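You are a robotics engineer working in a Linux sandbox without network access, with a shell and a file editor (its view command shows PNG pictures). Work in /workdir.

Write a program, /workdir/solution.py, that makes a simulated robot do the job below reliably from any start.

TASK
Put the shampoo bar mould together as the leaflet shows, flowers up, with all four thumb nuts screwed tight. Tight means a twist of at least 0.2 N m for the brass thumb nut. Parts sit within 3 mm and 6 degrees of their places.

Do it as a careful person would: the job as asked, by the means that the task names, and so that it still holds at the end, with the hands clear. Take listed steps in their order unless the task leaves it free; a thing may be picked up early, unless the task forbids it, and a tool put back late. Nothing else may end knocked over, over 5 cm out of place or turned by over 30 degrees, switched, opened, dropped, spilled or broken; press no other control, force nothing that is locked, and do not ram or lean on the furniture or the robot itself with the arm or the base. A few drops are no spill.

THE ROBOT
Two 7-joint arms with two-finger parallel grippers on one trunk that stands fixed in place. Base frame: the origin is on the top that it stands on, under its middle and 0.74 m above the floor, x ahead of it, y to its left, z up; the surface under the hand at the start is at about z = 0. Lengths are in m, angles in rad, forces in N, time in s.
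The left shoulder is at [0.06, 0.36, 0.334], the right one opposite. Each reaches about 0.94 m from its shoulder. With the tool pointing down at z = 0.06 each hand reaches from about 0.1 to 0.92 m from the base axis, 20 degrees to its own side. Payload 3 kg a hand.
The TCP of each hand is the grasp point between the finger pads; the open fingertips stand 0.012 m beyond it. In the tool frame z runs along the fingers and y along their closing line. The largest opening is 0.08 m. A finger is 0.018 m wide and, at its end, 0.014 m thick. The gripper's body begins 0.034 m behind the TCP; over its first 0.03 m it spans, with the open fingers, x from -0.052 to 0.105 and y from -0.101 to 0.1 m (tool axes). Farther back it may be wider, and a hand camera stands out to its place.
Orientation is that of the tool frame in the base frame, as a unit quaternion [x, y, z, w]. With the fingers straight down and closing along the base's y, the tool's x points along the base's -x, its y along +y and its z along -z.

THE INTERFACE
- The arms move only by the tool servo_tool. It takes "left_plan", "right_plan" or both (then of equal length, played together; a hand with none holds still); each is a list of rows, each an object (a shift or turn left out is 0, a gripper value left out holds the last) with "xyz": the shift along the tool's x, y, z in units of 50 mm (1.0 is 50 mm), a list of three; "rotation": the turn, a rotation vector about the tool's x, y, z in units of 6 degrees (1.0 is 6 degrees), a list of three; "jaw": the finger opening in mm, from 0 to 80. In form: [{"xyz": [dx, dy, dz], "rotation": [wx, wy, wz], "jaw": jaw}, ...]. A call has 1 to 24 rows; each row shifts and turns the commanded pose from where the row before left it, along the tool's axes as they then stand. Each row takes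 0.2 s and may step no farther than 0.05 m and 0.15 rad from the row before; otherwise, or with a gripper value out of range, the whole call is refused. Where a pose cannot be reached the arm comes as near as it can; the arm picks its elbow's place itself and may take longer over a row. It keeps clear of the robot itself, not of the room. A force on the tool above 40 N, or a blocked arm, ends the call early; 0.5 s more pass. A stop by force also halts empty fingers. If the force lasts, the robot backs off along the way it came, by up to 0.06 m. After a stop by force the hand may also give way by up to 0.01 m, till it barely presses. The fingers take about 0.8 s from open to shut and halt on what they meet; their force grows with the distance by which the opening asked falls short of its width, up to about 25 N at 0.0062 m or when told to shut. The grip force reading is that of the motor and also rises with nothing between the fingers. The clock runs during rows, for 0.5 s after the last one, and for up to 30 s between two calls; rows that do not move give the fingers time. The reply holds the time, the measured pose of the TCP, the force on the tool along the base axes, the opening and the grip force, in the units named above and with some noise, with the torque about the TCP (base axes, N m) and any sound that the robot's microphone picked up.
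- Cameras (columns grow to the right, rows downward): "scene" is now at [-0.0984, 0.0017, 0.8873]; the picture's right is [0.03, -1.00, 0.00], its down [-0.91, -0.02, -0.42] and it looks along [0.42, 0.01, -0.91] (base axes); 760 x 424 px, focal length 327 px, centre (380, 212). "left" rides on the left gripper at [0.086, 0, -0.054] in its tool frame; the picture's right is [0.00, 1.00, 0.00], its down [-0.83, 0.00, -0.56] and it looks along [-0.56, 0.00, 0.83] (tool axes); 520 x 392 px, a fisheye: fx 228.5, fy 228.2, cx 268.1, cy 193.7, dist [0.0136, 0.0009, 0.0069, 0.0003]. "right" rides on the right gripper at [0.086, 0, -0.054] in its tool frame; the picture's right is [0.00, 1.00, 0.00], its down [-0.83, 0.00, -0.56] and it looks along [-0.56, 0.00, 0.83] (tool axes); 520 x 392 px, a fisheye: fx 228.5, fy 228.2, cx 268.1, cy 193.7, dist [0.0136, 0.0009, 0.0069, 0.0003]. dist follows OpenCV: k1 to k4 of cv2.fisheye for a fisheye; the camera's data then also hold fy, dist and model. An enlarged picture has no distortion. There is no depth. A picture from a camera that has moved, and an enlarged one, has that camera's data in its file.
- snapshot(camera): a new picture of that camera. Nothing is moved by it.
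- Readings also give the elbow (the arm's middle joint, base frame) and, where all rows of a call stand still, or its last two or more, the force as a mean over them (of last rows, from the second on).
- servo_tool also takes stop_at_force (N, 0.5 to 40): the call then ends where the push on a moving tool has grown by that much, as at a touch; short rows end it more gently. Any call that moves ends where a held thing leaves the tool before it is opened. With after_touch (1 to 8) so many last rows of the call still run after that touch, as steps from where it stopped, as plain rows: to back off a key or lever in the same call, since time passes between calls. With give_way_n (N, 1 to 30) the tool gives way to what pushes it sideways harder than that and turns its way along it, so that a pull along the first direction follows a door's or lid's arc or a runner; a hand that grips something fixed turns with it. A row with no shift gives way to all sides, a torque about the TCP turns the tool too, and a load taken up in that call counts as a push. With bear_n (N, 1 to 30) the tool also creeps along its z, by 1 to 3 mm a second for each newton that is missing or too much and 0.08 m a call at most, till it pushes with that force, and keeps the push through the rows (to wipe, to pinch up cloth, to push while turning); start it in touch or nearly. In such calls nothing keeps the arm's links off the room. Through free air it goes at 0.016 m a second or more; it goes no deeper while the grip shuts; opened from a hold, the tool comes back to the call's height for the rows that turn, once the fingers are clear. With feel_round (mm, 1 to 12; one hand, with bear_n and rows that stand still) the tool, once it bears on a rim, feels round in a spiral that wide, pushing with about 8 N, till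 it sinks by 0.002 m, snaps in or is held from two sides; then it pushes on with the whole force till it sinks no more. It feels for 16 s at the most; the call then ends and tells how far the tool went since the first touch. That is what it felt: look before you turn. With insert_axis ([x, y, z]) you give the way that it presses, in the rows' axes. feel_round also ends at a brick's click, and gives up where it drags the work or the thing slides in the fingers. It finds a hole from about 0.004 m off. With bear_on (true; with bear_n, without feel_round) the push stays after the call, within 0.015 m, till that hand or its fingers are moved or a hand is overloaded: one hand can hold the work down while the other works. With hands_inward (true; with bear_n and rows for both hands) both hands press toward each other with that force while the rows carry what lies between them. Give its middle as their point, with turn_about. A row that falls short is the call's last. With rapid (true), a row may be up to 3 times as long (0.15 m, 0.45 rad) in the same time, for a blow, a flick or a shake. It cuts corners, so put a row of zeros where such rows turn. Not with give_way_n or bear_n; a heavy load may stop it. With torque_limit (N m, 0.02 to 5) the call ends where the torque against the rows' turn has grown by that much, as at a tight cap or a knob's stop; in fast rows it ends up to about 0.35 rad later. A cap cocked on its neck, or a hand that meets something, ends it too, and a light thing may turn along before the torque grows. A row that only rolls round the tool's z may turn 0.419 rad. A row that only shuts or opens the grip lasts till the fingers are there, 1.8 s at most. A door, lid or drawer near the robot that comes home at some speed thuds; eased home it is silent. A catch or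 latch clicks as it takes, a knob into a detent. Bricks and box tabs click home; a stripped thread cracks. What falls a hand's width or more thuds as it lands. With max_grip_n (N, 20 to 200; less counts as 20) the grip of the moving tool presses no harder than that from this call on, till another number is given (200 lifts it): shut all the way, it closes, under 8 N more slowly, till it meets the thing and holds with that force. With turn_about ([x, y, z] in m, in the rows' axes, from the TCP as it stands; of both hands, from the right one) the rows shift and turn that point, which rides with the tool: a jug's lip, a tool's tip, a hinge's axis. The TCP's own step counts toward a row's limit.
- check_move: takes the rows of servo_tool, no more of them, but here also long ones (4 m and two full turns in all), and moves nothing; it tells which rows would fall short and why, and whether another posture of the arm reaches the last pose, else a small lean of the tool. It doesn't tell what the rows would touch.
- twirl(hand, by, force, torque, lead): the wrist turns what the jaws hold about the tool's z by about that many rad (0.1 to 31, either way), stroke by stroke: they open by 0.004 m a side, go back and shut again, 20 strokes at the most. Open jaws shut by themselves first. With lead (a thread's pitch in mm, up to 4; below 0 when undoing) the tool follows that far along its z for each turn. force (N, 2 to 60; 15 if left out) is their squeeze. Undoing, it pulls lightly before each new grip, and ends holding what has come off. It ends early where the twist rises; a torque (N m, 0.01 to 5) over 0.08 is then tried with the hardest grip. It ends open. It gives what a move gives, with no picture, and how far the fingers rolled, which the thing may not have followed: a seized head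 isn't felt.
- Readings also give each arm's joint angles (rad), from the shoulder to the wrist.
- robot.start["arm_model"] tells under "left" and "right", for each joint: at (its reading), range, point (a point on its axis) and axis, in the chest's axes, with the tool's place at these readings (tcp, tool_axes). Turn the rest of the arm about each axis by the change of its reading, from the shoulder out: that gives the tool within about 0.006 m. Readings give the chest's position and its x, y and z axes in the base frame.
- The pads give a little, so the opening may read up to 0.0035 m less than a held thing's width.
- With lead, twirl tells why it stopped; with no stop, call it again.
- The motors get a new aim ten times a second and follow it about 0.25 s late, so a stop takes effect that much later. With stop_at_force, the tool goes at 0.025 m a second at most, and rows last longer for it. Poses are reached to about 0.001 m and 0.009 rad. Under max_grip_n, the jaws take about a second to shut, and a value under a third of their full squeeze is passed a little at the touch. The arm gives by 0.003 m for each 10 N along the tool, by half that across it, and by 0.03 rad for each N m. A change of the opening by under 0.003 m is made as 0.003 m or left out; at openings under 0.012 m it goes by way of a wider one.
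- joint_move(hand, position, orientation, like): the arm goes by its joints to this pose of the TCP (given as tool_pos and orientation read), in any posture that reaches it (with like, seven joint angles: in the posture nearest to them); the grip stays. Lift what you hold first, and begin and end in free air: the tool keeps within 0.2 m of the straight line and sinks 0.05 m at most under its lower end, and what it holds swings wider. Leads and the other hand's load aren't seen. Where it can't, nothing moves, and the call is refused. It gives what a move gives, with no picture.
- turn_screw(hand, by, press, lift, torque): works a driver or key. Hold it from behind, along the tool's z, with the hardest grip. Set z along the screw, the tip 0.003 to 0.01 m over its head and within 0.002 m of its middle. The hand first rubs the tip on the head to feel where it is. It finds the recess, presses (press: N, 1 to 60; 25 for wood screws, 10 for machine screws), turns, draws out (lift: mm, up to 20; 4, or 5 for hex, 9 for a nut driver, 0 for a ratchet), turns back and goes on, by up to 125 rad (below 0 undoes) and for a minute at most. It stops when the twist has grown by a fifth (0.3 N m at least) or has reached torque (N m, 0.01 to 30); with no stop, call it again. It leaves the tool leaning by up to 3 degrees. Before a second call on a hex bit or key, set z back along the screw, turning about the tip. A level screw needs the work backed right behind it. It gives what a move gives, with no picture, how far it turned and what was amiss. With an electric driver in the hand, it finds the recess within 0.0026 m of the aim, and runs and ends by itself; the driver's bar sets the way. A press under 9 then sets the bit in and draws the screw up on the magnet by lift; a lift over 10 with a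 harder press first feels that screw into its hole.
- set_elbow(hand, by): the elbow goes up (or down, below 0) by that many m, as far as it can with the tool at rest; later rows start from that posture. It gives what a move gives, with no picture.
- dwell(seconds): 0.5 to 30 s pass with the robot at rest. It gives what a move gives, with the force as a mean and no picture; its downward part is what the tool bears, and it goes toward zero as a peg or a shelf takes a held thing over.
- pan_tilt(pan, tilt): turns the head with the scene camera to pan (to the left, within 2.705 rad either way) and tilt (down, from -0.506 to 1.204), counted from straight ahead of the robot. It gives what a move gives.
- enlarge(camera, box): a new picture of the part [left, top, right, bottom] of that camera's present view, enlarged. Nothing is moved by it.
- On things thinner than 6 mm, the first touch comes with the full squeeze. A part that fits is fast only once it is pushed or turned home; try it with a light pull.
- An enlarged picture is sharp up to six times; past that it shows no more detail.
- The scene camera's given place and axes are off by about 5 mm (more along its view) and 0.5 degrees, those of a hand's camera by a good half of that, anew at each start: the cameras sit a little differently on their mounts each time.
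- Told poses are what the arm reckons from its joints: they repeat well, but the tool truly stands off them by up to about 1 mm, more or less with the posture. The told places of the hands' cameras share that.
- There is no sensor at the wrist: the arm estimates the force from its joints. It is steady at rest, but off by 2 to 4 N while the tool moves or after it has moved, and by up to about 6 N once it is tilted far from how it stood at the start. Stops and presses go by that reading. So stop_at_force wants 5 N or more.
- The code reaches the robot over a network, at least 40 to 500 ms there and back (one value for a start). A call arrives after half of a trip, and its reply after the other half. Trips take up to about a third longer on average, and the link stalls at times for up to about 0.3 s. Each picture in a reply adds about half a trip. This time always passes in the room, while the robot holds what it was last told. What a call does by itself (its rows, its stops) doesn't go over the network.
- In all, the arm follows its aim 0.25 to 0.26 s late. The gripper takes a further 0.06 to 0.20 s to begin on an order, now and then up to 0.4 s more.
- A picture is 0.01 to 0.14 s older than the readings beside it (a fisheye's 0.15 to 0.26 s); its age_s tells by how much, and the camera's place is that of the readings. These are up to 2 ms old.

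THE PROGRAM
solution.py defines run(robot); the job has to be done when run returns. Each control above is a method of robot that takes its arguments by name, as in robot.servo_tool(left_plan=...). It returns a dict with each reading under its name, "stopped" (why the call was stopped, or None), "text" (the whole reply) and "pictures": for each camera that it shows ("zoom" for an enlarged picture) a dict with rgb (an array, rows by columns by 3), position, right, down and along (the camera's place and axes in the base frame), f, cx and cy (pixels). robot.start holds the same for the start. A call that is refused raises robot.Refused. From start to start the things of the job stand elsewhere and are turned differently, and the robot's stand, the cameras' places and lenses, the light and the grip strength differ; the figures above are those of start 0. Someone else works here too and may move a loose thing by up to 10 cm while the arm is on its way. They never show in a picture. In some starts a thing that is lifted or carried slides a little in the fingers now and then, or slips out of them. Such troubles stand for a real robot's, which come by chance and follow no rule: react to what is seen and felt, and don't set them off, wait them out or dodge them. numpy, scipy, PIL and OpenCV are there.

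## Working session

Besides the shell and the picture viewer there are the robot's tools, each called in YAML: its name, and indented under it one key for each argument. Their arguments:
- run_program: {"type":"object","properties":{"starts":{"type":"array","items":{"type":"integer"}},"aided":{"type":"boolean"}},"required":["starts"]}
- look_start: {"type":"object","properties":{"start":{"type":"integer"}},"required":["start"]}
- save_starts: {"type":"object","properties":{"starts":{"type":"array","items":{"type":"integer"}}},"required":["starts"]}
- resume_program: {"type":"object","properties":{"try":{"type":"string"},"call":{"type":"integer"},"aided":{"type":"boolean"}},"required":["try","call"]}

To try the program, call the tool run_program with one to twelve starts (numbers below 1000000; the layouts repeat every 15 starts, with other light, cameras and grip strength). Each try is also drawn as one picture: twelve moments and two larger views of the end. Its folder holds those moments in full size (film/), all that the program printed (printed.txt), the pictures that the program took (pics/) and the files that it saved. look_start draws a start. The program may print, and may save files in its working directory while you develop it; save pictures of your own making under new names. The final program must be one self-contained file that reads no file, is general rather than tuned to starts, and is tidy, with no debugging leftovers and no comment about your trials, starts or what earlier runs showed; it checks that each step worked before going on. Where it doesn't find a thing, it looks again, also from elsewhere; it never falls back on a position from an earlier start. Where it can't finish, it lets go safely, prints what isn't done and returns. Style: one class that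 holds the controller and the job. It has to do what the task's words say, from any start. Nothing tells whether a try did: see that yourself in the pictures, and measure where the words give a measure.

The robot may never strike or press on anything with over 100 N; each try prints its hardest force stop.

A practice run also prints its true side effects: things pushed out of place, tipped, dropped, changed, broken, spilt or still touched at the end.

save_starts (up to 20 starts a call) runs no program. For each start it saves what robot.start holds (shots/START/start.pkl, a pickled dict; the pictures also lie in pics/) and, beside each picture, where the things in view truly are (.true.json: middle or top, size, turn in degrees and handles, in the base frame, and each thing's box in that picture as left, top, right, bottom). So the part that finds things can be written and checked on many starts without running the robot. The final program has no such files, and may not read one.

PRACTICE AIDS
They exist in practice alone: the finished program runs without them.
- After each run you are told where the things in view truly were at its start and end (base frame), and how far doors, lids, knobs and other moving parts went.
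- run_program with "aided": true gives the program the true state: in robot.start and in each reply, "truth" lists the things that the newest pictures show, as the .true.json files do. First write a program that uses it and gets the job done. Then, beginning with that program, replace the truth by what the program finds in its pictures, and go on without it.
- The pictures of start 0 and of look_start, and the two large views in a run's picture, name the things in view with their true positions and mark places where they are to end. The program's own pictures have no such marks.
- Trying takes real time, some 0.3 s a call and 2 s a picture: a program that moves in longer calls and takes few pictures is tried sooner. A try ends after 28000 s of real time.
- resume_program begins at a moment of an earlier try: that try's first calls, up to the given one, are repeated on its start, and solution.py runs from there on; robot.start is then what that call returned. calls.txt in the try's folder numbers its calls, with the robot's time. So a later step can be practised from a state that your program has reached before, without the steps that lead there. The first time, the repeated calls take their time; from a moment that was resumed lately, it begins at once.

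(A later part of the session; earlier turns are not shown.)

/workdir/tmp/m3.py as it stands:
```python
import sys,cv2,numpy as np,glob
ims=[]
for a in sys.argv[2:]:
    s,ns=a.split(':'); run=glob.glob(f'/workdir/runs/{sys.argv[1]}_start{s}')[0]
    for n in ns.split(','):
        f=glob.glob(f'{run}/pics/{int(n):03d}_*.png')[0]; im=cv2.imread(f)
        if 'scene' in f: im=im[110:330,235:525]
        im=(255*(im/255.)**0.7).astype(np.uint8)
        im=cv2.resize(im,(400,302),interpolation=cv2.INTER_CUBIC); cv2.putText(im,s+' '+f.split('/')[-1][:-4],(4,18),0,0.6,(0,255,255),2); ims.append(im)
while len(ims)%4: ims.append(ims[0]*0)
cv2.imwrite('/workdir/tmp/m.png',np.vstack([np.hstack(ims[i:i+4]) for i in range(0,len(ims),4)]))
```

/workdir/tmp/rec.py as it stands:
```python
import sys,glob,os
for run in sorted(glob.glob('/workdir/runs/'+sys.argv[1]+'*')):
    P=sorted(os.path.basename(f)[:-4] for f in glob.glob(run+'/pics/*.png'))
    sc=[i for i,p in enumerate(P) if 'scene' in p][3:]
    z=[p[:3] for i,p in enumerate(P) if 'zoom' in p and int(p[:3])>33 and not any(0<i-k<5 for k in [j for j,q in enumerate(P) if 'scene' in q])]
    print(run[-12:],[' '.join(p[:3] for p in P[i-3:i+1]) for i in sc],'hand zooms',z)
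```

run_program:
  starts: [207,208,209,210,211,212,213,214,215,216,217,218]

```text
start 207: the program ran to its end; ended at 1281 s after 644 calls; force stops 1, the hardest at 40 N; side effects: none; picture: runs/037_start207/film.png
truly, at the start (base frame, m): mould base middle [0.333, 0.11, 0.053], turned -90.0 degrees; flower plate middle [0.428, -0.07, 0.013], turned 0.0 degrees; short wall middle [0.368, 0.372, 0.034], turned 0.0 degrees; long wall middle [0.368, 0.28, 0.031], turned 0.0 degrees; short divider middle [0.428, -0.205, 0.026], turned 0.0 degrees; clamp bar middle [0.368, 0.468, 0.014], turned 0.0 degrees; flower plate middle [0.428, -0.148, 0.013], turned 0.0 degrees; short wall middle [0.368, 0.418, 0.034], turned 0.0 degrees; long wall middle [0.368, 0.326, 0.031], turned 0.0 degrees; short divider middle [0.428, -0.252, 0.026], turned 0.0 degrees; clamp bar middle [0.308, -0.15, 0.014], turned -90.0 degrees; long divider middle [0.493, 0.11, 0.031], turned -90.0 degrees; brass thumb nut middle [0.163, 0.019, 0.007], turned 158.0 degrees; brass thumb nut middle [0.245, -0.097, 0.015], turned -44.0 degrees; brass thumb nut middle [0.199, -0.254, 0.009], turned -53.0 degrees; brass thumb nut middle [0.273, -0.32, 0.007], turned -60.0 degrees
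truly, at the end (base frame, m): mould base middle [0.338, 0.102, 0.053], turned -89.0 degrees; flower plate middle [0.31, 0.101, 0.033], turned -89.0 degrees; short wall middle [0.336, 0.186, 0.049], turned 1.0 degrees; long wall middle [0.396, 0.102, 0.051], turned -89.0 degrees; short divider middle [0.338, 0.128, 0.056], turned -179.0 degrees; clamp bar middle [0.339, 0.002, 0.08], turned 1.0 degrees; flower plate middle [0.365, 0.102, 0.033], turned -89.0 degrees; short wall middle [0.339, 0.016, 0.049], turned 1.0 degrees; long wall middle [0.28, 0.1, 0.051], turned 91.0 degrees; short divider middle [0.339, 0.074, 0.056], turned -179.0 degrees; clamp bar middle [0.336, 0.201, 0.08], turned -179.0 degrees; long divider middle [0.338, 0.101, 0.051], turned -89.0 degrees; brass thumb nut middle [0.26, 0.201, 0.093], turned -65.0 degrees; brass thumb nut middle [0.412, 0.203, 0.093], turned -135.0 degrees; brass thumb nut middle [0.415, 0.003, 0.093], turned -154.0 degrees; brass thumb nut middle [0.263, 0.001, 0.093], turned -11.0 degrees

start 208: the program ran to its end; ended at 1083 s after 661 calls; force stops 0; side effects: none; picture: runs/037_start208/film.png
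truly, at the start (base frame, m): mould base middle [0.314, 0.12, 0.053], turned -26.0 degrees; flower plate middle [0.428, -0.07, 0.013], turned 0.0 degrees; short wall middle [0.368, 0.372, 0.034], turned 0.0 degrees; long wall middle [0.368, 0.28, 0.031], turned 0.0 degrees; short divider middle [0.428, -0.205, 0.026], turned 0.0 degrees; clamp bar middle [0.368, 0.468, 0.014], turned 0.0 degrees; flower plate middle [0.428, -0.148, 0.013], turned 0.0 degrees; short wall middle [0.368, 0.418, 0.034], turned 0.0 degrees; long wall middle [0.368, 0.326, 0.031], turned 0.0 degrees; short divider middle [0.428, -0.252, 0.026], turned 0.0 degrees; clamp bar middle [0.308, -0.15, 0.014], turned -90.0 degrees; long divider middle [0.493, 0.11, 0.031], turned -90.0 degrees; brass thumb nut middle [0.12, 0.007, 0.007], turned -177.0 degrees; brass thumb nut middle [0.244, -0.106, 0.015], turned -168.0 degrees; brass thumb nut middle [0.242, -0.226, 0.015], turned 79.0 degrees; brass thumb nut middle [0.096, -0.159, 0.007], turned 34.0 degrees
truly, at the end (base frame, m): mould base middle [0.316, 0.121, 0.053], turned -26.0 degrees; flower plate middle [0.304, 0.096, 0.033], turned 154.0 degrees; short wall middle [0.24, 0.158, 0.049], turned -116.0 degrees; long wall middle [0.291, 0.069, 0.051], turned -26.0 degrees; short divider middle [0.292, 0.133, 0.056], turned -116.0 degrees; clamp bar middle [0.406, 0.077, 0.08], turned 64.0 degrees; flower plate middle [0.328, 0.145, 0.033], turned 154.0 degrees; short wall middle [0.393, 0.083, 0.049], turned 64.0 degrees; long wall middle [0.342, 0.173, 0.051], turned 154.0 degrees; short divider middle [0.341, 0.109, 0.056], turned -116.0 degrees; clamp bar middle [0.227, 0.165, 0.08], turned -116.0 degrees; long divider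 middle [0.317, 0.121, 0.051], turned -26.0 degrees; brass thumb nut middle [0.193, 0.097, 0.093], turned 165.0 degrees; brass thumb nut middle [0.26, 0.233, 0.093], turned 177.0 degrees; brass thumb nut middle [0.372, 0.008, 0.093], turned 136.0 degrees; brass thumb nut middle [0.439, 0.144, 0.093], turned -6.0 degrees

start 209: the program ran to its end; ended at 1173 s after 646 calls; force stops 0; side effects: none; picture: runs/037_start209/film.png
truly, at the start (base frame, m): mould base middle [0.321, 0.132, 0.053], turned -162.0 degrees; flower plate middle [0.428, -0.07, 0.013], turned 0.0 degrees; short wall middle [0.368, 0.372, 0.034], turned 0.0 degrees; long wall middle [0.368, 0.28, 0.031], turned 0.0 degrees; short divider middle [0.428, -0.205, 0.026], turned 0.0 degrees; clamp bar middle [0.416, 0.516, 0.013], turned -10.0 degrees; flower plate middle [0.428, -0.148, 0.013], turned 0.0 degrees; short wall middle [0.368, 0.418, 0.034], turned 0.0 degrees; long wall middle [0.357, 0.306, 0.031], turned 180.0 degrees; short divider middle [0.428, -0.252, 0.026], turned 0.0 degrees; clamp bar middle [0.233, -0.11, 0.014], turned 177.0 degrees; long divider middle [0.493, 0.11, 0.031], turned -90.0 degrees; brass thumb nut middle [0.125, 0.001, 0.007], turned -98.0 degrees; brass thumb nut middle [0.198, -0.152, 0.009], turned 90.0 degrees; brass thumb nut middle [0.144, -0.198, 0.007], turned 68.0 degrees; brass thumb nut middle [0.294, -0.238, 0.015], turned -159.0 degrees
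truly, at the end (base frame, m): mould base middle [0.323, 0.133, 0.053], turned -163.0 degrees; flower plate middle [0.331, 0.107, 0.033], turned -163.0 degrees; short wall middle [0.405, 0.157, 0.049], turned 107.0 degrees; long wall middle [0.307, 0.189, 0.051], turned -164.0 degrees; short divider middle [0.297, 0.126, 0.056], turned 107.0 degrees; clamp bar middle [0.419, 0.161, 0.08], turned 106.0 degrees; flower plate middle [0.315, 0.159, 0.033], turned -163.0 degrees; short wall middle [0.242, 0.109, 0.049], turned -73.0 degrees; long wall middle [0.34, 0.078, 0.051], turned 17.0 degrees; short divider middle [0.349, 0.141, 0.056], turned 107.0 degrees; clamp bar middle [0.227, 0.104, 0.08], turned -73.0 degrees; long divider middle [0.323, 0.133, 0.051], turned -164.0 degrees; brass thumb nut middle [0.205, 0.177, 0.093], turned -69.0 degrees; brass thumb nut middle [0.44, 0.088, 0.093], turned 131.0 degrees; brass thumb nut middle [0.397, 0.234, 0.093], turned 16.0 degrees; brass thumb nut middle [0.249, 0.031, 0.093], turned -142.0 degrees

start 210: the program ran to its end; ended at 976 s after 605 calls; force stops 0; side effects: none; picture: runs/037_start210/film.png
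truly, at the start (base frame, m): mould base middle [0.307, 0.104, 0.053], turned 167.0 degrees; flower plate middle [0.428, -0.07, 0.013], turned 0.0 degrees; short wall middle [0.368, 0.372, 0.034], turned 0.0 degrees; long wall middle [0.368, 0.28, 0.031], turned 0.0 degrees; short divider middle [0.428, -0.205, 0.026], turned 0.0 degrees; clamp bar middle [0.458, 0.498, 0.014], turned -18.0 degrees; flower plate middle [0.428, -0.148, 0.013], turned 0.0 degrees; short wall middle [0.368, 0.418, 0.034], turned 0.0 degrees; long wall middle [0.368, 0.326, 0.031], turned 0.0 degrees; short divider middle [0.428, -0.252, 0.026], turned 0.0 degrees; clamp bar middle [0.308, -0.15, 0.014], turned -90.0 degrees; long divider middle [0.493, 0.11, 0.031], turned -90.0 degrees; brass thumb nut middle [0.269, -0.045, 0.015], turned -5.0 degrees; brass thumb nut middle [0.121, -0.136, 0.007], turned 20.0 degrees; brass thumb nut middle [0.241, -0.32, 0.007], turned 108.0 degrees; brass thumb nut middle [0.125, -0.241, 0.007], turned 83.0 degrees
truly, at the end (base frame, m): mould base middle [0.307, 0.102, 0.053], turned 166.0 degrees; flower plate middle [0.301, 0.075, 0.033], turned -14.0 degrees; short wall middle [0.224, 0.122, 0.049], turned -103.0 degrees; long wall middle [0.293, 0.045, 0.051], turned 167.0 degrees; short divider middle [0.281, 0.107, 0.056], turned 77.0 degrees; clamp bar middle [0.21, 0.126, 0.08], turned -103.0 degrees; flower plate middle [0.313, 0.128, 0.033], turned 166.0 degrees; short wall middle [0.39, 0.082, 0.049], turned -103.0 degrees; long wall middle [0.32, 0.158, 0.051], turned -14.0 degrees; short divider middle [0.333, 0.095, 0.056], turned -103.0 degrees; clamp bar middle [0.404, 0.078, 0.08], turned -104.0 degrees; long divider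 middle [0.307, 0.101, 0.051], turned 166.0 degrees; brass thumb nut middle [0.192, 0.051, 0.093], turned 157.0 degrees; brass thumb nut middle [0.386, 0.004, 0.093], turned 7.0 degrees; brass thumb nut middle [0.422, 0.152, 0.093], turned -159.0 degrees; brass thumb nut middle [0.228, 0.199, 0.093], turned -74.0 degrees

start 211: the program ran to its end; ended at 1231 s after 610 calls; force stops 0; side effects: none; picture: runs/037_start211/film.png
truly, at the start (base frame, m): mould base middle [0.284, 0.112, 0.053], turned 97.0 degrees; flower plate middle [0.428, -0.07, 0.013], turned 0.0 degrees; short wall middle [0.368, 0.372, 0.034], turned 0.0 degrees; long wall middle [0.368, 0.28, 0.031], turned 0.0 degrees; short divider middle [0.428, -0.205, 0.026], turned 0.0 degrees; clamp bar middle [0.379, 0.505, 0.014], turned 7.0 degrees; flower plate middle [0.428, -0.148, 0.013], turned 0.0 degrees; short wall middle [0.368, 0.418, 0.034], turned 0.0 degrees; long wall middle [0.368, 0.326, 0.031], turned 0.0 degrees; short divider middle [0.428, -0.252, 0.026], turned 0.0 degrees; clamp bar middle [0.308, -0.15, 0.014], turned -90.0 degrees; long divider middle [0.493, 0.11, 0.031], turned -90.0 degrees; brass thumb nut middle [0.231, -0.155, 0.015], turned -76.0 degrees; brass thumb nut middle [0.273, -0.324, 0.007], turned -179.0 degrees; brass thumb nut middle [0.164, -0.176, 0.007], turned 29.0 degrees; mould leaflet middle [0.624, 0.11, 0.133], turned -90.0 degrees
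truly, at the end (base frame, m): mould base middle [0.286, 0.112, 0.053], turned 97.0 degrees; flower plate middle [0.26, 0.109, 0.033], turned 97.0 degrees; short wall middle [0.277, 0.197, 0.049], turned 7.0 degrees; long wall middle [0.229, 0.106, 0.051], turned 97.0 degrees; short divider middle [0.284, 0.139, 0.056], turned 7.0 degrees; clamp bar middle [0.298, 0.013, 0.08], turned -173.0 degrees; flower plate middle [0.314, 0.115, 0.033], turned -83.0 degrees; short wall middle [0.297, 0.028, 0.049], turned 7.0 degrees; long wall middle [0.345, 0.119, 0.051], turned 97.0 degrees; short divider middle [0.29, 0.085, 0.056], turned 7.0 degrees; clamp bar middle [0.275, 0.211, 0.08], turned -173.0 degrees; long divider middle [0.287, 0.113, 0.051], turned -83.0 degrees; brass thumb nut middle [0.199, 0.203, 0.093], turned 124.0 degrees; brass thumb nut middle [0.35, 0.22, 0.093], turned 141.0 degrees; brass thumb nut middle [0.373, 0.022, 0.093], turned 29.0 degrees; brass thumb nut middle [0.222, 0.004, 0.093], turned -56.0 degrees

start 212: the program ran to its end; ended at 1049 s after 617 calls; force stops 0; side effects: none; picture: runs/037_start212/film.png
truly, at the start (base frame, m): mould base middle [0.283, 0.11, 0.053], turned -90.0 degrees; flower plate middle [0.378, -0.07, 0.013], turned 0.0 degrees; short wall middle [0.318, 0.372, 0.034], turned 0.0 degrees; long wall middle [0.318, 0.28, 0.031], turned 0.0 degrees; short divider middle [0.378, -0.205, 0.026], turned 0.0 degrees; clamp bar middle [0.318, 0.468, 0.014], turned 0.0 degrees; flower plate middle [0.378, -0.148, 0.013], turned 0.0 degrees; short wall middle [0.318, 0.418, 0.034], turned 0.0 degrees; long wall middle [0.318, 0.326, 0.031], turned 0.0 degrees; short divider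 middle [0.378, -0.252, 0.026], turned 0.0 degrees; clamp bar middle [0.232, -0.133, 0.014], turned -83.0 degrees; long divider middle [0.443, 0.11, 0.031], turned -90.0 degrees; brass thumb nut middle [0.117, -0.011, 0.007], turned 167.0 degrees; brass thumb nut middle [0.111, -0.101, 0.007], turned -30.0 degrees; brass thumb nut middle [0.195, -0.315, 0.007], turned 115.0 degrees; brass thumb nut middle [0.248, -0.319, 0.007], turned -174.0 degrees
truly, at the end (base frame, m): mould base middle [0.285, 0.108, 0.053], turned -90.0 degrees; flower plate middle [0.258, 0.108, 0.033], turned -90.0 degrees; short wall middle [0.286, 0.193, 0.049], turned 0.0 degrees; long wall middle [0.343, 0.108, 0.051], turned 90.0 degrees; short divider middle [0.286, 0.135, 0.056], turned 0.0 degrees; clamp bar middle [0.285, 0.008, 0.08], turned 0.0 degrees; flower plate middle [0.312, 0.107, 0.033], turned -90.0 degrees; short wall middle [0.284, 0.023, 0.049], turned 0.0 degrees; long wall middle [0.227, 0.108, 0.051], turned -90.0 degrees; short divider middle [0.286, 0.081, 0.056], turned 180.0 degrees; clamp bar middle [0.286, 0.208, 0.08], turned 0.0 degrees; long divider middle [0.285, 0.108, 0.051], turned -90.0 degrees; brass thumb nut middle [0.21, 0.209, 0.093], turned 167.0 degrees; brass thumb nut middle [0.362, 0.207, 0.093], turned -61.0 degrees; brass thumb nut middle [0.36, 0.007, 0.093], turned 93.0 degrees; brass thumb nut middle [0.208, 0.009, 0.093], turned -175.0 degrees

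start 213: the program ran to its end; ended at 1200 s after 665 calls; force stops 0; side effects: none; picture: runs/037_start213/film.png
truly, at the start (base frame, m): mould base middle [0.271, 0.143, 0.053], turned -48.0 degrees; flower plate middle [0.428, -0.07, 0.013], turned 0.0 degrees; short wall middle [0.368, 0.372, 0.034], turned 0.0 degrees; long wall middle [0.458, 0.096, 0.031], turned 96.0 degrees; short divider middle [0.428, -0.205, 0.026], turned 0.0 degrees; clamp bar middle [0.371, 0.501, 0.014], turned -3.0 degrees; flower plate middle [0.428, -0.148, 0.013], turned 0.0 degrees; short wall middle [0.368, 0.418, 0.034], turned 0.0 degrees; long wall middle [0.368, 0.326, 0.031], turned 0.0 degrees; short divider middle [0.428, -0.252, 0.026], turned 0.0 degrees; clamp bar middle [0.308, -0.15, 0.014], turned -90.0 degrees; long divider middle [0.493, 0.11, 0.031], turned -90.0 degrees; brass thumb nut middle [0.135, -0.047, 0.007], turned -92.0 degrees; brass thumb nut middle [0.214, -0.125, 0.015], turned 72.0 degrees; brass thumb nut middle [0.251, -0.285, 0.015], turned -4.0 degrees; brass thumb nut middle [0.213, -0.191, 0.015], turned -146.0 degrees
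truly, at the end (base frame, m): mould base middle [0.273, 0.143, 0.053], turned -48.0 degrees; flower plate middle [0.253, 0.126, 0.033], turned 132.0 degrees; short wall middle [0.216, 0.206, 0.049], turned -138.0 degrees; long wall middle [0.316, 0.182, 0.051], turned 132.0 degrees; short divider middle [0.255, 0.162, 0.056], turned -138.0 degrees; clamp bar middle [0.34, 0.069, 0.08], turned -138.0 degrees; flower plate middle [0.293, 0.162, 0.033], turned -48.0 degrees; short wall middle [0.33, 0.08, 0.049], turned 42.0 degrees; long wall middle [0.23, 0.104, 0.051], turned -48.0 degrees; short divider middle [0.291, 0.123, 0.056], turned 42.0 degrees; clamp bar middle [0.206, 0.218, 0.08], turned -138.0 degrees; long divider middle [0.273, 0.143, 0.051], turned -48.0 degrees; brass thumb nut middle [0.15, 0.166, 0.093], turned 85.0 degrees; brass thumb nut middle [0.396, 0.12, 0.093], turned -40.0 degrees; brass thumb nut middle [0.262, 0.268, 0.093], turned -146.0 degrees; brass thumb nut middle [0.284, 0.018, 0.093], turned -120.0 degrees

start 214: the program ran to its end; ended at 380 s after 201 calls; force stops 0; side effects: none; picture: runs/037_start214/film.png
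truly, at the start (base frame, m): mould base middle [0.325, 0.096, 0.053], turned 163.0 degrees; flower plate middle [0.428, -0.07, 0.013], turned 0.0 degrees; short wall middle [0.368, 0.372, 0.034], turned 0.0 degrees; long wall middle [0.368, 0.28, 0.031], turned 0.0 degrees; short divider middle [0.428, -0.205, 0.026], turned 0.0 degrees; clamp bar middle [0.329, 0.499, 0.014], turned -166.0 degrees; flower plate middle [0.473, -0.157, 0.013], turned -5.0 degrees; short wall middle [0.368, 0.418, 0.034], turned 0.0 degrees; long wall middle [0.368, 0.326, 0.031], turned 0.0 degrees; short divider middle [0.428, -0.252, 0.026], turned 0.0 degrees; clamp bar middle [0.308, -0.15, 0.014], turned -90.0 degrees; long divider middle [0.493, 0.11, 0.031], turned -90.0 degrees; brass thumb nut middle [0.071, 0.043, 0.007], turned 13.0 degrees; brass thumb nut middle [0.262, -0.105, 0.015], turned -40.0 degrees; brass thumb nut middle [0.058, -0.233, 0.007], turned 116.0 degrees; brass thumb nut middle [0.199, -0.169, 0.01], turned 154.0 degrees
truly, at the end (base frame, m): mould base middle [0.325, 0.096, 0.053], turned 163.0 degrees; flower plate middle [0.317, 0.07, 0.033], turned -17.0 degrees; short wall middle [0.244, 0.121, 0.049], turned 73.0 degrees; long wall middle [0.368, 0.3, 0.014], turned 0.0 degrees; short divider middle [0.428, -0.205, 0.026], turned 0.0 degrees; clamp bar middle [0.329, 0.499, 0.014], turned -166.0 degrees; flower plate middle [0.333, 0.122, 0.033], turned -17.0 degrees; short wall middle [0.406, 0.072, 0.049], turned -107.0 degrees; long wall middle [0.368, 0.357, 0.014], turned 0.0 degrees; short divider middle [0.428, -0.252, 0.026], turned 0.0 degrees; clamp bar middle [0.308, -0.15, 0.014], turned -90.0 degrees; long divider middle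 [0.493, 0.11, 0.031], turned -90.0 degrees; brass thumb nut middle [0.071, 0.043, 0.007], turned 13.0 degrees; brass thumb nut middle [0.262, -0.105, 0.015], turned -40.0 degrees; brass thumb nut middle [0.058, -0.233, 0.007], turned 116.0 degrees; brass thumb nut middle [0.199, -0.169, 0.01], turned 154.0 degrees
Stopped, as no long wall is found that can be taken. Not done: fit a long wall; fit a long wall; fit a long divider; fit a short divider; fit a short divider; fit a clamp bar; fit a clamp bar; fit a thumb nut; run down a thumb nut; fit a thumb nut; tighten a thumb nut; tighten a thumb nut; fit a thumb nut; run down a thumb nut; fit a thumb nut; tighten a thumb nut; tighten a thumb nut

start 215: the program ran to its end; ended at 1061 s after 610 calls; force stops 0; side effects: none; picture: runs/037_start215/film.png
truly, at the start (base frame, m): mould base middle [0.291, 0.049, 0.053], turned -99.0 degrees; flower plate middle [0.428, -0.12, 0.013], turned 0.0 degrees; short wall middle [0.368, 0.322, 0.034], turned 0.0 degrees; long wall middle [0.368, 0.23, 0.031], turned 0.0 degrees; short divider middle [0.428, -0.255, 0.026], turned 0.0 degrees; clamp bar middle [0.401, 0.451, 0.014], turned -5.0 degrees; flower plate middle [0.428, -0.198, 0.013], turned 0.0 degrees; short wall middle [0.368, 0.368, 0.034], turned 0.0 degrees; long wall middle [0.368, 0.276, 0.031], turned 0.0 degrees; short divider middle [0.428, -0.302, 0.026], turned 0.0 degrees; clamp bar middle [0.308, -0.2, 0.014], turned -90.0 degrees; long divider middle [0.493, 0.06, 0.031], turned -90.0 degrees; brass thumb nut middle [0.246, -0.11, 0.015], turned -90.0 degrees; brass thumb nut middle [0.172, -0.134, 0.007], turned 0.0 degrees; brass thumb nut middle [0.279, -0.339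, 0.015], turned 39.0 degrees; brass thumb nut middle [0.119, -0.213, 0.007], turned 18.0 degrees
truly, at the end (base frame, m): mould base middle [0.289, 0.047, 0.053], turned -98.0 degrees; flower plate middle [0.316, 0.043, 0.033], turned -98.0 degrees; short wall middle [0.278, -0.038, 0.049], turned -8.0 degrees; long wall middle [0.232, 0.055, 0.051], turned 82.0 degrees; short divider middle [0.286, 0.02, 0.056], turned -8.0 degrees; clamp bar middle [0.276, -0.052, 0.08], turned -8.0 degrees; flower plate middle [0.262, 0.051, 0.033], turned -98.0 degrees; short wall middle [0.301, 0.131, 0.049], turned -8.0 degrees; long wall middle [0.347, 0.039, 0.051], turned -98.0 degrees; short divider middle [0.292, 0.074, 0.056], turned 172.0 degrees; clamp bar middle [0.303, 0.146, 0.08], turned 172.0 degrees; long divider middle [0.289, 0.047, 0.051], turned -98.0 degrees; brass thumb nut middle [0.378, 0.135, 0.093], turned -140.0 degrees; brass thumb nut middle [0.351, -0.063, 0.093], turned 72.0 degrees; brass thumb nut middle [0.2, -0.042, 0.093], turned -24.0 degrees; brass thumb nut middle [0.228, 0.156, 0.093], turned -45.0 degrees

start 216: the program ran to its end; ended at 1347 s after 769 calls; force stops 0; side effects: none; picture: runs/037_start216/film.png
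truly, at the start (base frame, m): mould base middle [0.29, 0.124, 0.053], turned 167.0 degrees; flower plate middle [0.428, -0.07, 0.013], turned 0.0 degrees; short wall middle [0.368, 0.372, 0.034], turned 0.0 degrees; long wall middle [0.368, 0.28, 0.031], turned 0.0 degrees; short divider middle [0.428, -0.205, 0.026], turned 0.0 degrees; clamp bar middle [0.436, 0.521, 0.01], turned 0.0 degrees; flower plate middle [0.428, -0.148, 0.013], turned 0.0 degrees; short wall middle [0.368, 0.418, 0.034], turned 0.0 degrees; long wall middle [0.368, 0.326, 0.031], turned 0.0 degrees; short divider middle [0.428, -0.252, 0.026], turned 0.0 degrees; clamp bar middle [0.308, -0.15, 0.014], turned -90.0 degrees; long divider middle [0.493, 0.11, 0.031], turned -90.0 degrees; brass thumb nut middle [0.209, -0.064, 0.015], turned -67.0 degrees; brass thumb nut middle [0.246, -0.12, 0.015], turned -90.0 degrees; brass thumb nut middle [0.154, -0.183, 0.007], turned -39.0 degrees; brass thumb nut middle [0.247, -0.323, 0.007], turned -64.0 degrees
truly, at the end (base frame, m): mould base middle [0.292, 0.125, 0.053], turned 166.0 degrees; flower plate middle [0.285, 0.098, 0.033], turned 166.0 degrees; short wall middle [0.21, 0.145, 0.049], turned 76.0 degrees; long wall middle [0.278, 0.068, 0.051], turned -14.0 degrees; short divider middle [0.266, 0.131, 0.056], turned 76.0 degrees; clamp bar middle [0.389, 0.1, 0.08], turned -104.0 degrees; flower plate middle [0.298, 0.151, 0.033], turned 166.0 degrees; short wall middle [0.374, 0.104, 0.049], turned 76.0 degrees; long wall middle [0.306, 0.181, 0.051], turned -14.0 degrees; short divider middle [0.318, 0.119, 0.056], turned -104.0 degrees; clamp bar middle [0.195, 0.149, 0.08], turned -104.0 degrees; long divider middle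 [0.292, 0.125, 0.051], turned 166.0 degrees; brass thumb nut middle [0.213, 0.223, 0.093], turned -142.0 degrees; brass thumb nut middle [0.176, 0.075, 0.093], turned 155.0 degrees; brass thumb nut middle [0.37, 0.027, 0.093], turned -54.0 degrees; brass thumb nut middle [0.407, 0.174, 0.093], turned 120.0 degrees

start 217: the program ran to its end; ended at 1138 s after 611 calls; force stops 1, the hardest at 40 N; side effects: none; picture: runs/037_start217/film.png
truly, at the start (base frame, m): mould base middle [0.274, 0.1, 0.053], turned 18.0 degrees; flower plate middle [0.428, -0.07, 0.013], turned 0.0 degrees; short wall middle [0.368, 0.372, 0.034], turned 0.0 degrees; long wall middle [0.368, 0.28, 0.031], turned 0.0 degrees; short divider middle [0.428, -0.205, 0.026], turned 0.0 degrees; clamp bar middle [0.458, 0.509, 0.014], turned -8.0 degrees; flower plate middle [0.428, -0.148, 0.013], turned 0.0 degrees; short wall middle [0.368, 0.418, 0.034], turned 0.0 degrees; long wall middle [0.368, 0.326, 0.031], turned 0.0 degrees; short divider middle [0.428, -0.252, 0.026], turned 0.0 degrees; clamp bar middle [0.316, -0.132, 0.014], turned 93.0 degrees; long divider middle [0.493, 0.11, 0.031], turned -90.0 degrees; brass thumb nut middle [0.246, -0.06, 0.015], turned -90.0 degrees; brass thumb nut middle [0.13, -0.102, 0.007], turned -17.0 degrees; brass thumb nut middle [0.311, -0.299, 0.009], turned -103.0 degrees; brass thumb nut middle [0.239, -0.324, 0.007], turned 79.0 degrees
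truly, at the end (base frame, m): mould base middle [0.27, 0.106, 0.052], turned 16.0 degrees; flower plate middle [0.278, 0.081, 0.032], turned 16.0 degrees; short wall middle [0.351, 0.13, 0.049], turned 106.0 degrees; long wall middle [0.254, 0.162, 0.05], turned 16.0 degrees; short divider middle [0.244, 0.099, 0.054], turned -74.0 degrees; clamp bar middle [0.365, 0.135, 0.081], turned -74.0 degrees; flower plate middle [0.263, 0.132, 0.032], turned 16.0 degrees; short wall middle [0.189, 0.082, 0.046], turned -74.0 degrees; long wall middle [0.286, 0.051, 0.05], turned -164.0 degrees; short divider middle [0.295, 0.115, 0.055], turned 106.0 degrees; clamp bar middle [0.173, 0.077, 0.078], turned -74.0 degrees; long divider middle [0.27, 0.107, 0.05], turned 16.0 degrees; brass thumb nut middle [0.152, 0.151, 0.091], turned -74.0 degrees; brass thumb nut middle [0.195, 0.005, 0.091], turned 48.0 degrees; brass thumb nut middle [0.344, 0.207, 0.094], turned 93.0 degrees; brass thumb nut middle [0.386, 0.061, 0.094], turned 66.0 degrees

start 218: the program ran to its end; ended at 1053 s after 635 calls; force stops 0; side effects: none; picture: runs/037_start218/film.png
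truly, at the start (base frame, m): mould base middle [0.333, 0.01, 0.053], turned -90.0 degrees; flower plate middle [0.428, -0.17, 0.013], turned 0.0 degrees; short wall middle [0.368, 0.272, 0.034], turned 0.0 degrees; long wall middle [0.368, 0.18, 0.031], turned 0.0 degrees; short divider middle [0.428, -0.305, 0.026], turned 0.0 degrees; clamp bar middle [0.412, 0.408, 0.014], turned -167.0 degrees; flower plate middle [0.428, -0.248, 0.013], turned 0.0 degrees; short wall middle [0.368, 0.318, 0.034], turned 0.0 degrees; long wall middle [0.368, 0.226, 0.031], turned 0.0 degrees; short divider middle [0.428, -0.352, 0.026], turned 0.0 degrees; clamp bar middle [0.308, -0.25, 0.014], turned -90.0 degrees; long divider middle [0.493, 0.01, 0.031], turned -90.0 degrees; brass thumb nut middle [0.088, -0.1, 0.007], turned 100.0 degrees; brass thumb nut middle [0.219, -0.24, 0.015], turned -93.0 degrees; brass thumb nut middle [0.199, -0.377, 0.009], turned -9.0 degrees; brass thumb nut middle [0.249, -0.291, 0.015], turned -83.0 degrees
truly, at the end (base frame, m): mould base middle [0.334, 0.007, 0.053], turned -92.0 degrees; flower plate middle [0.306, 0.008, 0.033], turned -92.0 degrees; short wall middle [0.336, 0.092, 0.049], turned 178.0 degrees; long wall middle [0.276, 0.008, 0.051], turned -91.0 degrees; short divider middle [0.335, 0.034, 0.056], turned 178.0 degrees; clamp bar middle [0.336, 0.107, 0.08], turned 178.0 degrees; flower plate middle [0.361, 0.006, 0.033], turned -92.0 degrees; short wall middle [0.331, -0.078, 0.049], turned -2.0 degrees; long wall middle [0.392, 0.005, 0.051], turned -92.0 degrees; short divider middle [0.333, -0.02, 0.056], turned 178.0 degrees; clamp bar middle [0.33, -0.093, 0.08], turned -2.0 degrees; long divider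 middle [0.334, 0.006, 0.051], turned -92.0 degrees; brass thumb nut middle [0.255, -0.091, 0.093], turned -32.0 degrees; brass thumb nut middle [0.26, 0.109, 0.093], turned -108.0 degrees; brass thumb nut middle [0.407, -0.095, 0.093], turned -15.0 degrees; brass thumb nut middle [0.412, 0.105, 0.093], turned -89.0 degrees
```

```bash
cd /workdir; cp solution.py tmp/solution_037.py; cp -r src tmp/src_037; export PYTHONPATH=$PYTHONPATH:.:tmp OMP_NUM_THREADS=1; python tmp/rec.py 037; ls runs/037_start214/pics | grep png | tr '\n' ' '; sed -n 105,205p runs/037_start214/calls.txt | tr '\n' ';'; sed -n 1300,1347p solution.py
```

```text
037_start207 ['057 064 066 078', '081 082 086 090'] hand zooms []
037_start208 ['032 036 038 050', '199 204 206 214', '358 364 366 369'] hand zooms []
037_start209 ['281 283 290 292', '506 514 516 525'] hand zooms []
037_start210 [] hand zooms []
037_start211 [] hand zooms ['036', '037']
037_start212 [] hand zooms []
037_start213 ['573 579 581 589'] hand zooms []
037_start214 ['133 137 139 149', '157 159 161 168', '172 175 177 179', '183 186 188 190', '194 197 199 201', '205 208 210 212', '216 219 221 223'] hand zooms ['175', '177', '186', '188', '197', '199', '208', '210', '219', '221', '230', '232']
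037_start215 [] hand zooms []
037_start216 ['087 092 094 105', '160 169 171 179'] hand zooms ['036', '037', '042', '043', '050', '051', '052', '053', '060', '061', '062', '063']
037_start217 ['053 057 064 068'] hand zooms []
037_start218 [] hand zooms []
000_left.png 000_right.png 000_scene.png 005_scene.png 006_zoom.png 007_zoom.png 008_zoom.png 009_zoom.png 012_zoom.png 014_zoom.png 017_zoom.png 021_zoom.png 023_zoom.png 026_zoom.png 028_scene.png 029_zoom.png 030_zoom.png 031_zoom.png 032_zoom.png 036_right.png 038_right.png 047_right.png 049_right.png 053_right.png 057_right.png 062_right.png 064_right.png 073_right.png 075_right.png 078_right.png 082_right.png 087_right.png 089_right.png 098_right.png 100_right.png 104_right.png 107_right.png 113_left.png 115_left.png 123_left.png 126_left.png 129_left.png 133_left.png 137_left.png 139_left.png 149_scene.png 150_zoom.png 151_zoom.png 152_zoom.png 153_zoom.png 157_left.png 159_left.png 161_left.png 168_scene.png 169_zoom.png 170_zoom.png 171_zoom.png 172_zoom.png 175_zoom.png 177_zoom.png 179_scene.png 180_zoom.png 181_zoom.png 182_zoom.png 183_zoom.png 186_zoom.png 188_zoom.png 190_scene.png 191_zoom.png 192_zoom.png 193_zoom.png 194_zoom.png 197_zoom.png 199_zoom.png 201_scene.png 202_zoom.png 203_zoom.png 204_zoom.png 205_zoom.png 208_zoom.png 210_zoom.png 212_scene.png 213_zoom.png 214_zoom.png 215_zoom.png 216_zoom.png 219_zoom.png 221_zoom.png 223_scene.png 224_zoom.png 225_zoom.png 226_zoom.png 227_zoom.png 230_zoom.png 232_zoom.png 105 151.7 s snapshot;106 152.9 s servo_tool;107 155.8 s servo_tool;108 155.9 s snapshot;109 157.3 s servo_tool;110 158.7 s servo_tool;111 158.9 s snapshot;112 160.6 s servo_tool;113 163.4 s joint_move;114 164.8 s servo_tool;115 165.0 s snapshot;116 166.9 s servo_tool;117 167.0 s snapshot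;118 169.0 s servo_tool;119 170.2 s servo_tool;120 171.5 s servo_tool;121 172.7 s servo_tool;122 173.9 s servo_tool;123 175.2 s servo_tool;124 178.4 s joint_move;125 178.5 s snapshot;126 178.8 s enlarge;127 179.0 s enlarge;128 179.3 s enlarge;129 179.6 s enlarge;130 198.7 s joint_move;131 200.2 s servo_tool;132 200.3 s snapshot;133 203.0 s servo_tool;134 203.2 s snapshot;135 204.6 s servo_tool;136 204.8 s snapshot;137 206.7 s servo_tool;138 208.0 s servo_tool;139 209.2 s servo_tool;140 210.7 s servo_tool;141 213.8 s joint_move;142 214.0 s snapshot;143 214.2 s enlarge;144 214.5 s enlarge;145 214.8 s enlarge;146 215.1 s enlarge;147 234.8 s joint_move;148 234.9 s enlarge;149 236.6 s joint_move;150 236.8 s enlarge;151 242.0 s joint_move;152 242.2 s snapshot;153 242.4 s enlarge;154 242.7 s enlarge;155 242.9 s enlarge;156 243.2 s enlarge;157 261.7 s joint_move;158 261.8 s enlarge;159 263.5 s joint_move;160 263.7 s enlarge;161 269.0 s joint_move;162 269.1 s snapshot;163 269.4 s enlarge;164 269.6 s enlarge;165 269.9 s enlarge;166 270.2 s enlarge;167 287.2 s joint_move;168 287.4 s enlarge;169 289.1 s joint_move;170 289.2 s enlarge;171 294.5 s joint_move;172 294.7 s snapshot;173 294.9 s enlarge;174 295.2 s enlarge;175 295.5 s enlarge;176 295.7 s enlarge;177 314.5 s joint_move;178 314.6 s enlarge;179 316.4 s joint_move;180 316.5 s enlarge;181 321.9 s joint_move;182 322.0 s snapshot;183 322.3 s enlarge;184 322.5 s enlarge;185 322.8 s enlarge;186 323.1 s enlarge;187 343.0 s joint_move;188 343.1 s enlarge;189 344.8 s joint_move;190 345.0 s enlarge;191 350.3 s joint_move;192 350.5 s snapshot;193 350.7 s enlarge;194 351.0 s enlarge;195 351.2 s enlarge;196 351.5 s enlarge;197 372.5 s joint_move;198 372.7 s enlarge;199 374.4 s joint_move;200 374.6 s enlarge;201 380.1 s joint_move;            alike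 += [self.room.leaflet] + [placed(parked_boxes(arm, 0), np.eye(4), 0.015)
                                            for arm in self.arms.values()]
        return joined(alike)

    def sightings(self, sight, kind, floor):
        """The parts of a kind that may lie at about this height, each with how sure that is."""
        form, supports, eye = SHAPES[kind], self.supports(kind), sight.views[0].pose[:3, 3]
        for place in likely_places(sight, kind, floor, 12, self.look_alikes(kind, floor)):
            slant = (eye - place[:3, 3]) * [1, 1, 0] / (eye[2] - floor - form.size[2])
            starts = [shifted(pose, slant * (pose[2, 3] - floor)) for start in turned(kind, place)
                      for pose in resting_poses(form, start, supports) if floor == FLOORS[0] or raised(pose)]
            found = starts and fit_resting(sight.views, form, starts, 5, [self.things()])
            if found and paint_share(sight, kind, found.pose) > 0.5:
                yield Record(kind=kind, pose=found.pose, sure=sureness(found))

    def find_parts(self, sight, kinds):
        """Search the bench for the missing parts, then the tops of things. Gives the unsure sightings."""
        unsure = []
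        for floor, kind in itertools.product(FLOORS, kinds):
            for _ in range(self.missing(kind)):
                for part in self.sightings(sight, kind, floor):
                    unusual = fallen(kind) or raised(part.pose)
                    if part.sure > (SURE if unusual else LIKELY) and self.admit(part):
                        break
                    unsure.append(part)
                else:
                    break
        return unsure

    def survey(self, sight, tipped_kinds=()):
        """Find the base and the loose parts anew; the hands look for what the head doesn't see.

        Unsure sightings count last. As only the nuts are of brass, a faint one of these will do.
        """
        self.find_base(sight)
        remembered = [part for part in self.loose if not raised(part.pose)]
        self.loose = [part for part in self.loose if raised(part.pose)]
        unsure = self.find_parts(sight, KINDS)
        for part in remembered:
            self.admit(part)
        unsure += self.find_parts(sight, tipped_kinds)
        for lookout, hand in itertools.product(LOOKOUTS, HANDS[::-1]):
            if any(self.missing(kind) for kind in KINDS) and not self.carries(hand):
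                unsure += self.find_parts(self.hand_sight(hand, lookout), [*KINDS, *tipped_kinds])
        for part in sorted(unsure, key=lambda part: 0.1 * fallen(part.kind) - part.sure):
            if part.sure > (FAINT if "nut" in part.kind else LIKELY):
                self.admit(part)
```

View /workdir/runs/037_start214/film.png

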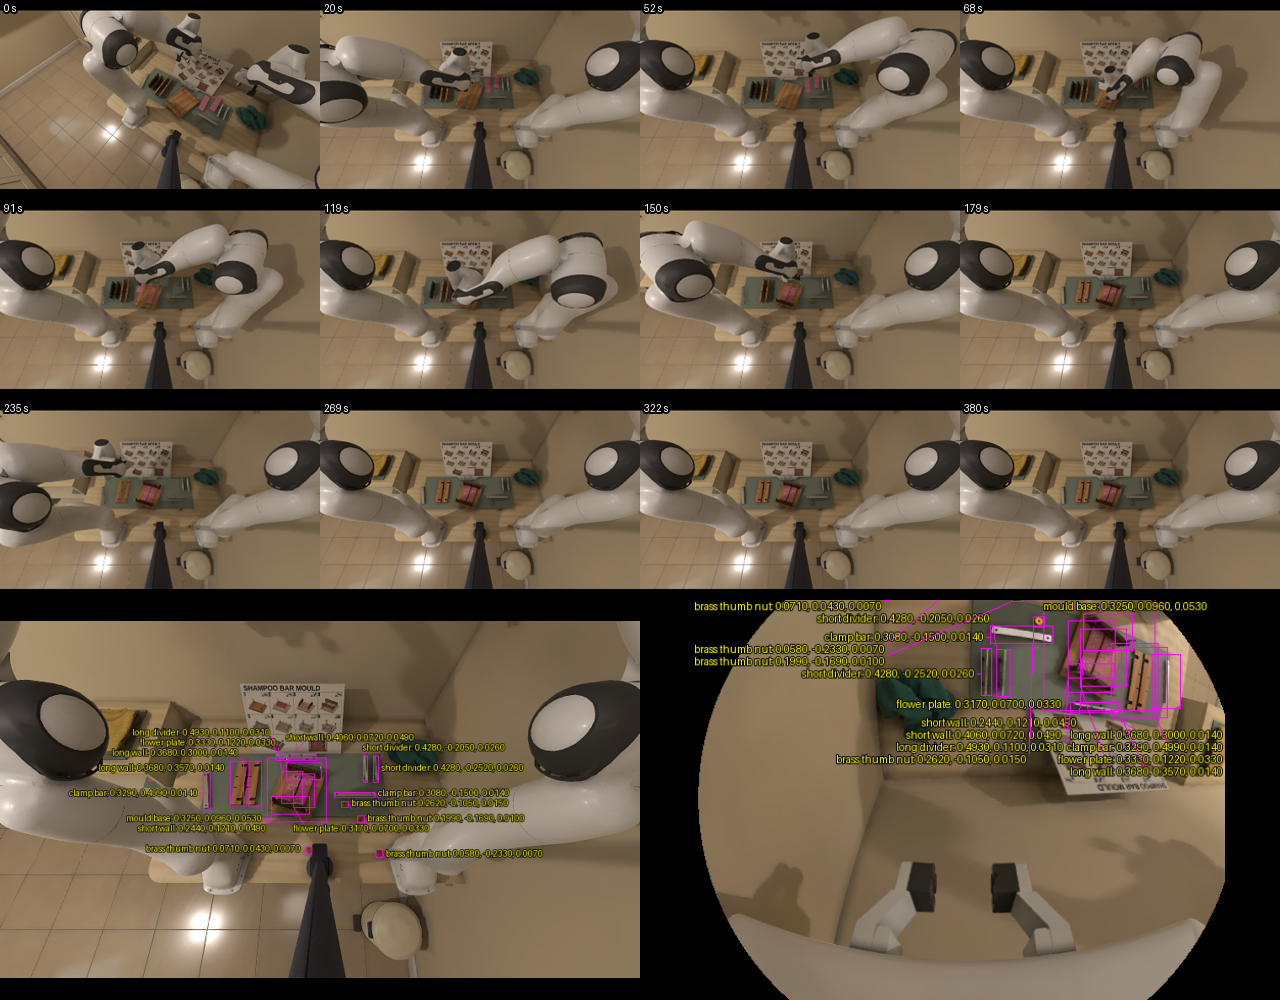

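```bash
cd /workdir && export PYTHONPATH=$PYTHONPATH:.:tmp OMP_NUM_THREADS=1; python tmp/m3.py 037 214:137,139,151,153,157,159,161,170,172,175,177,232
```

```text
(no output)
```

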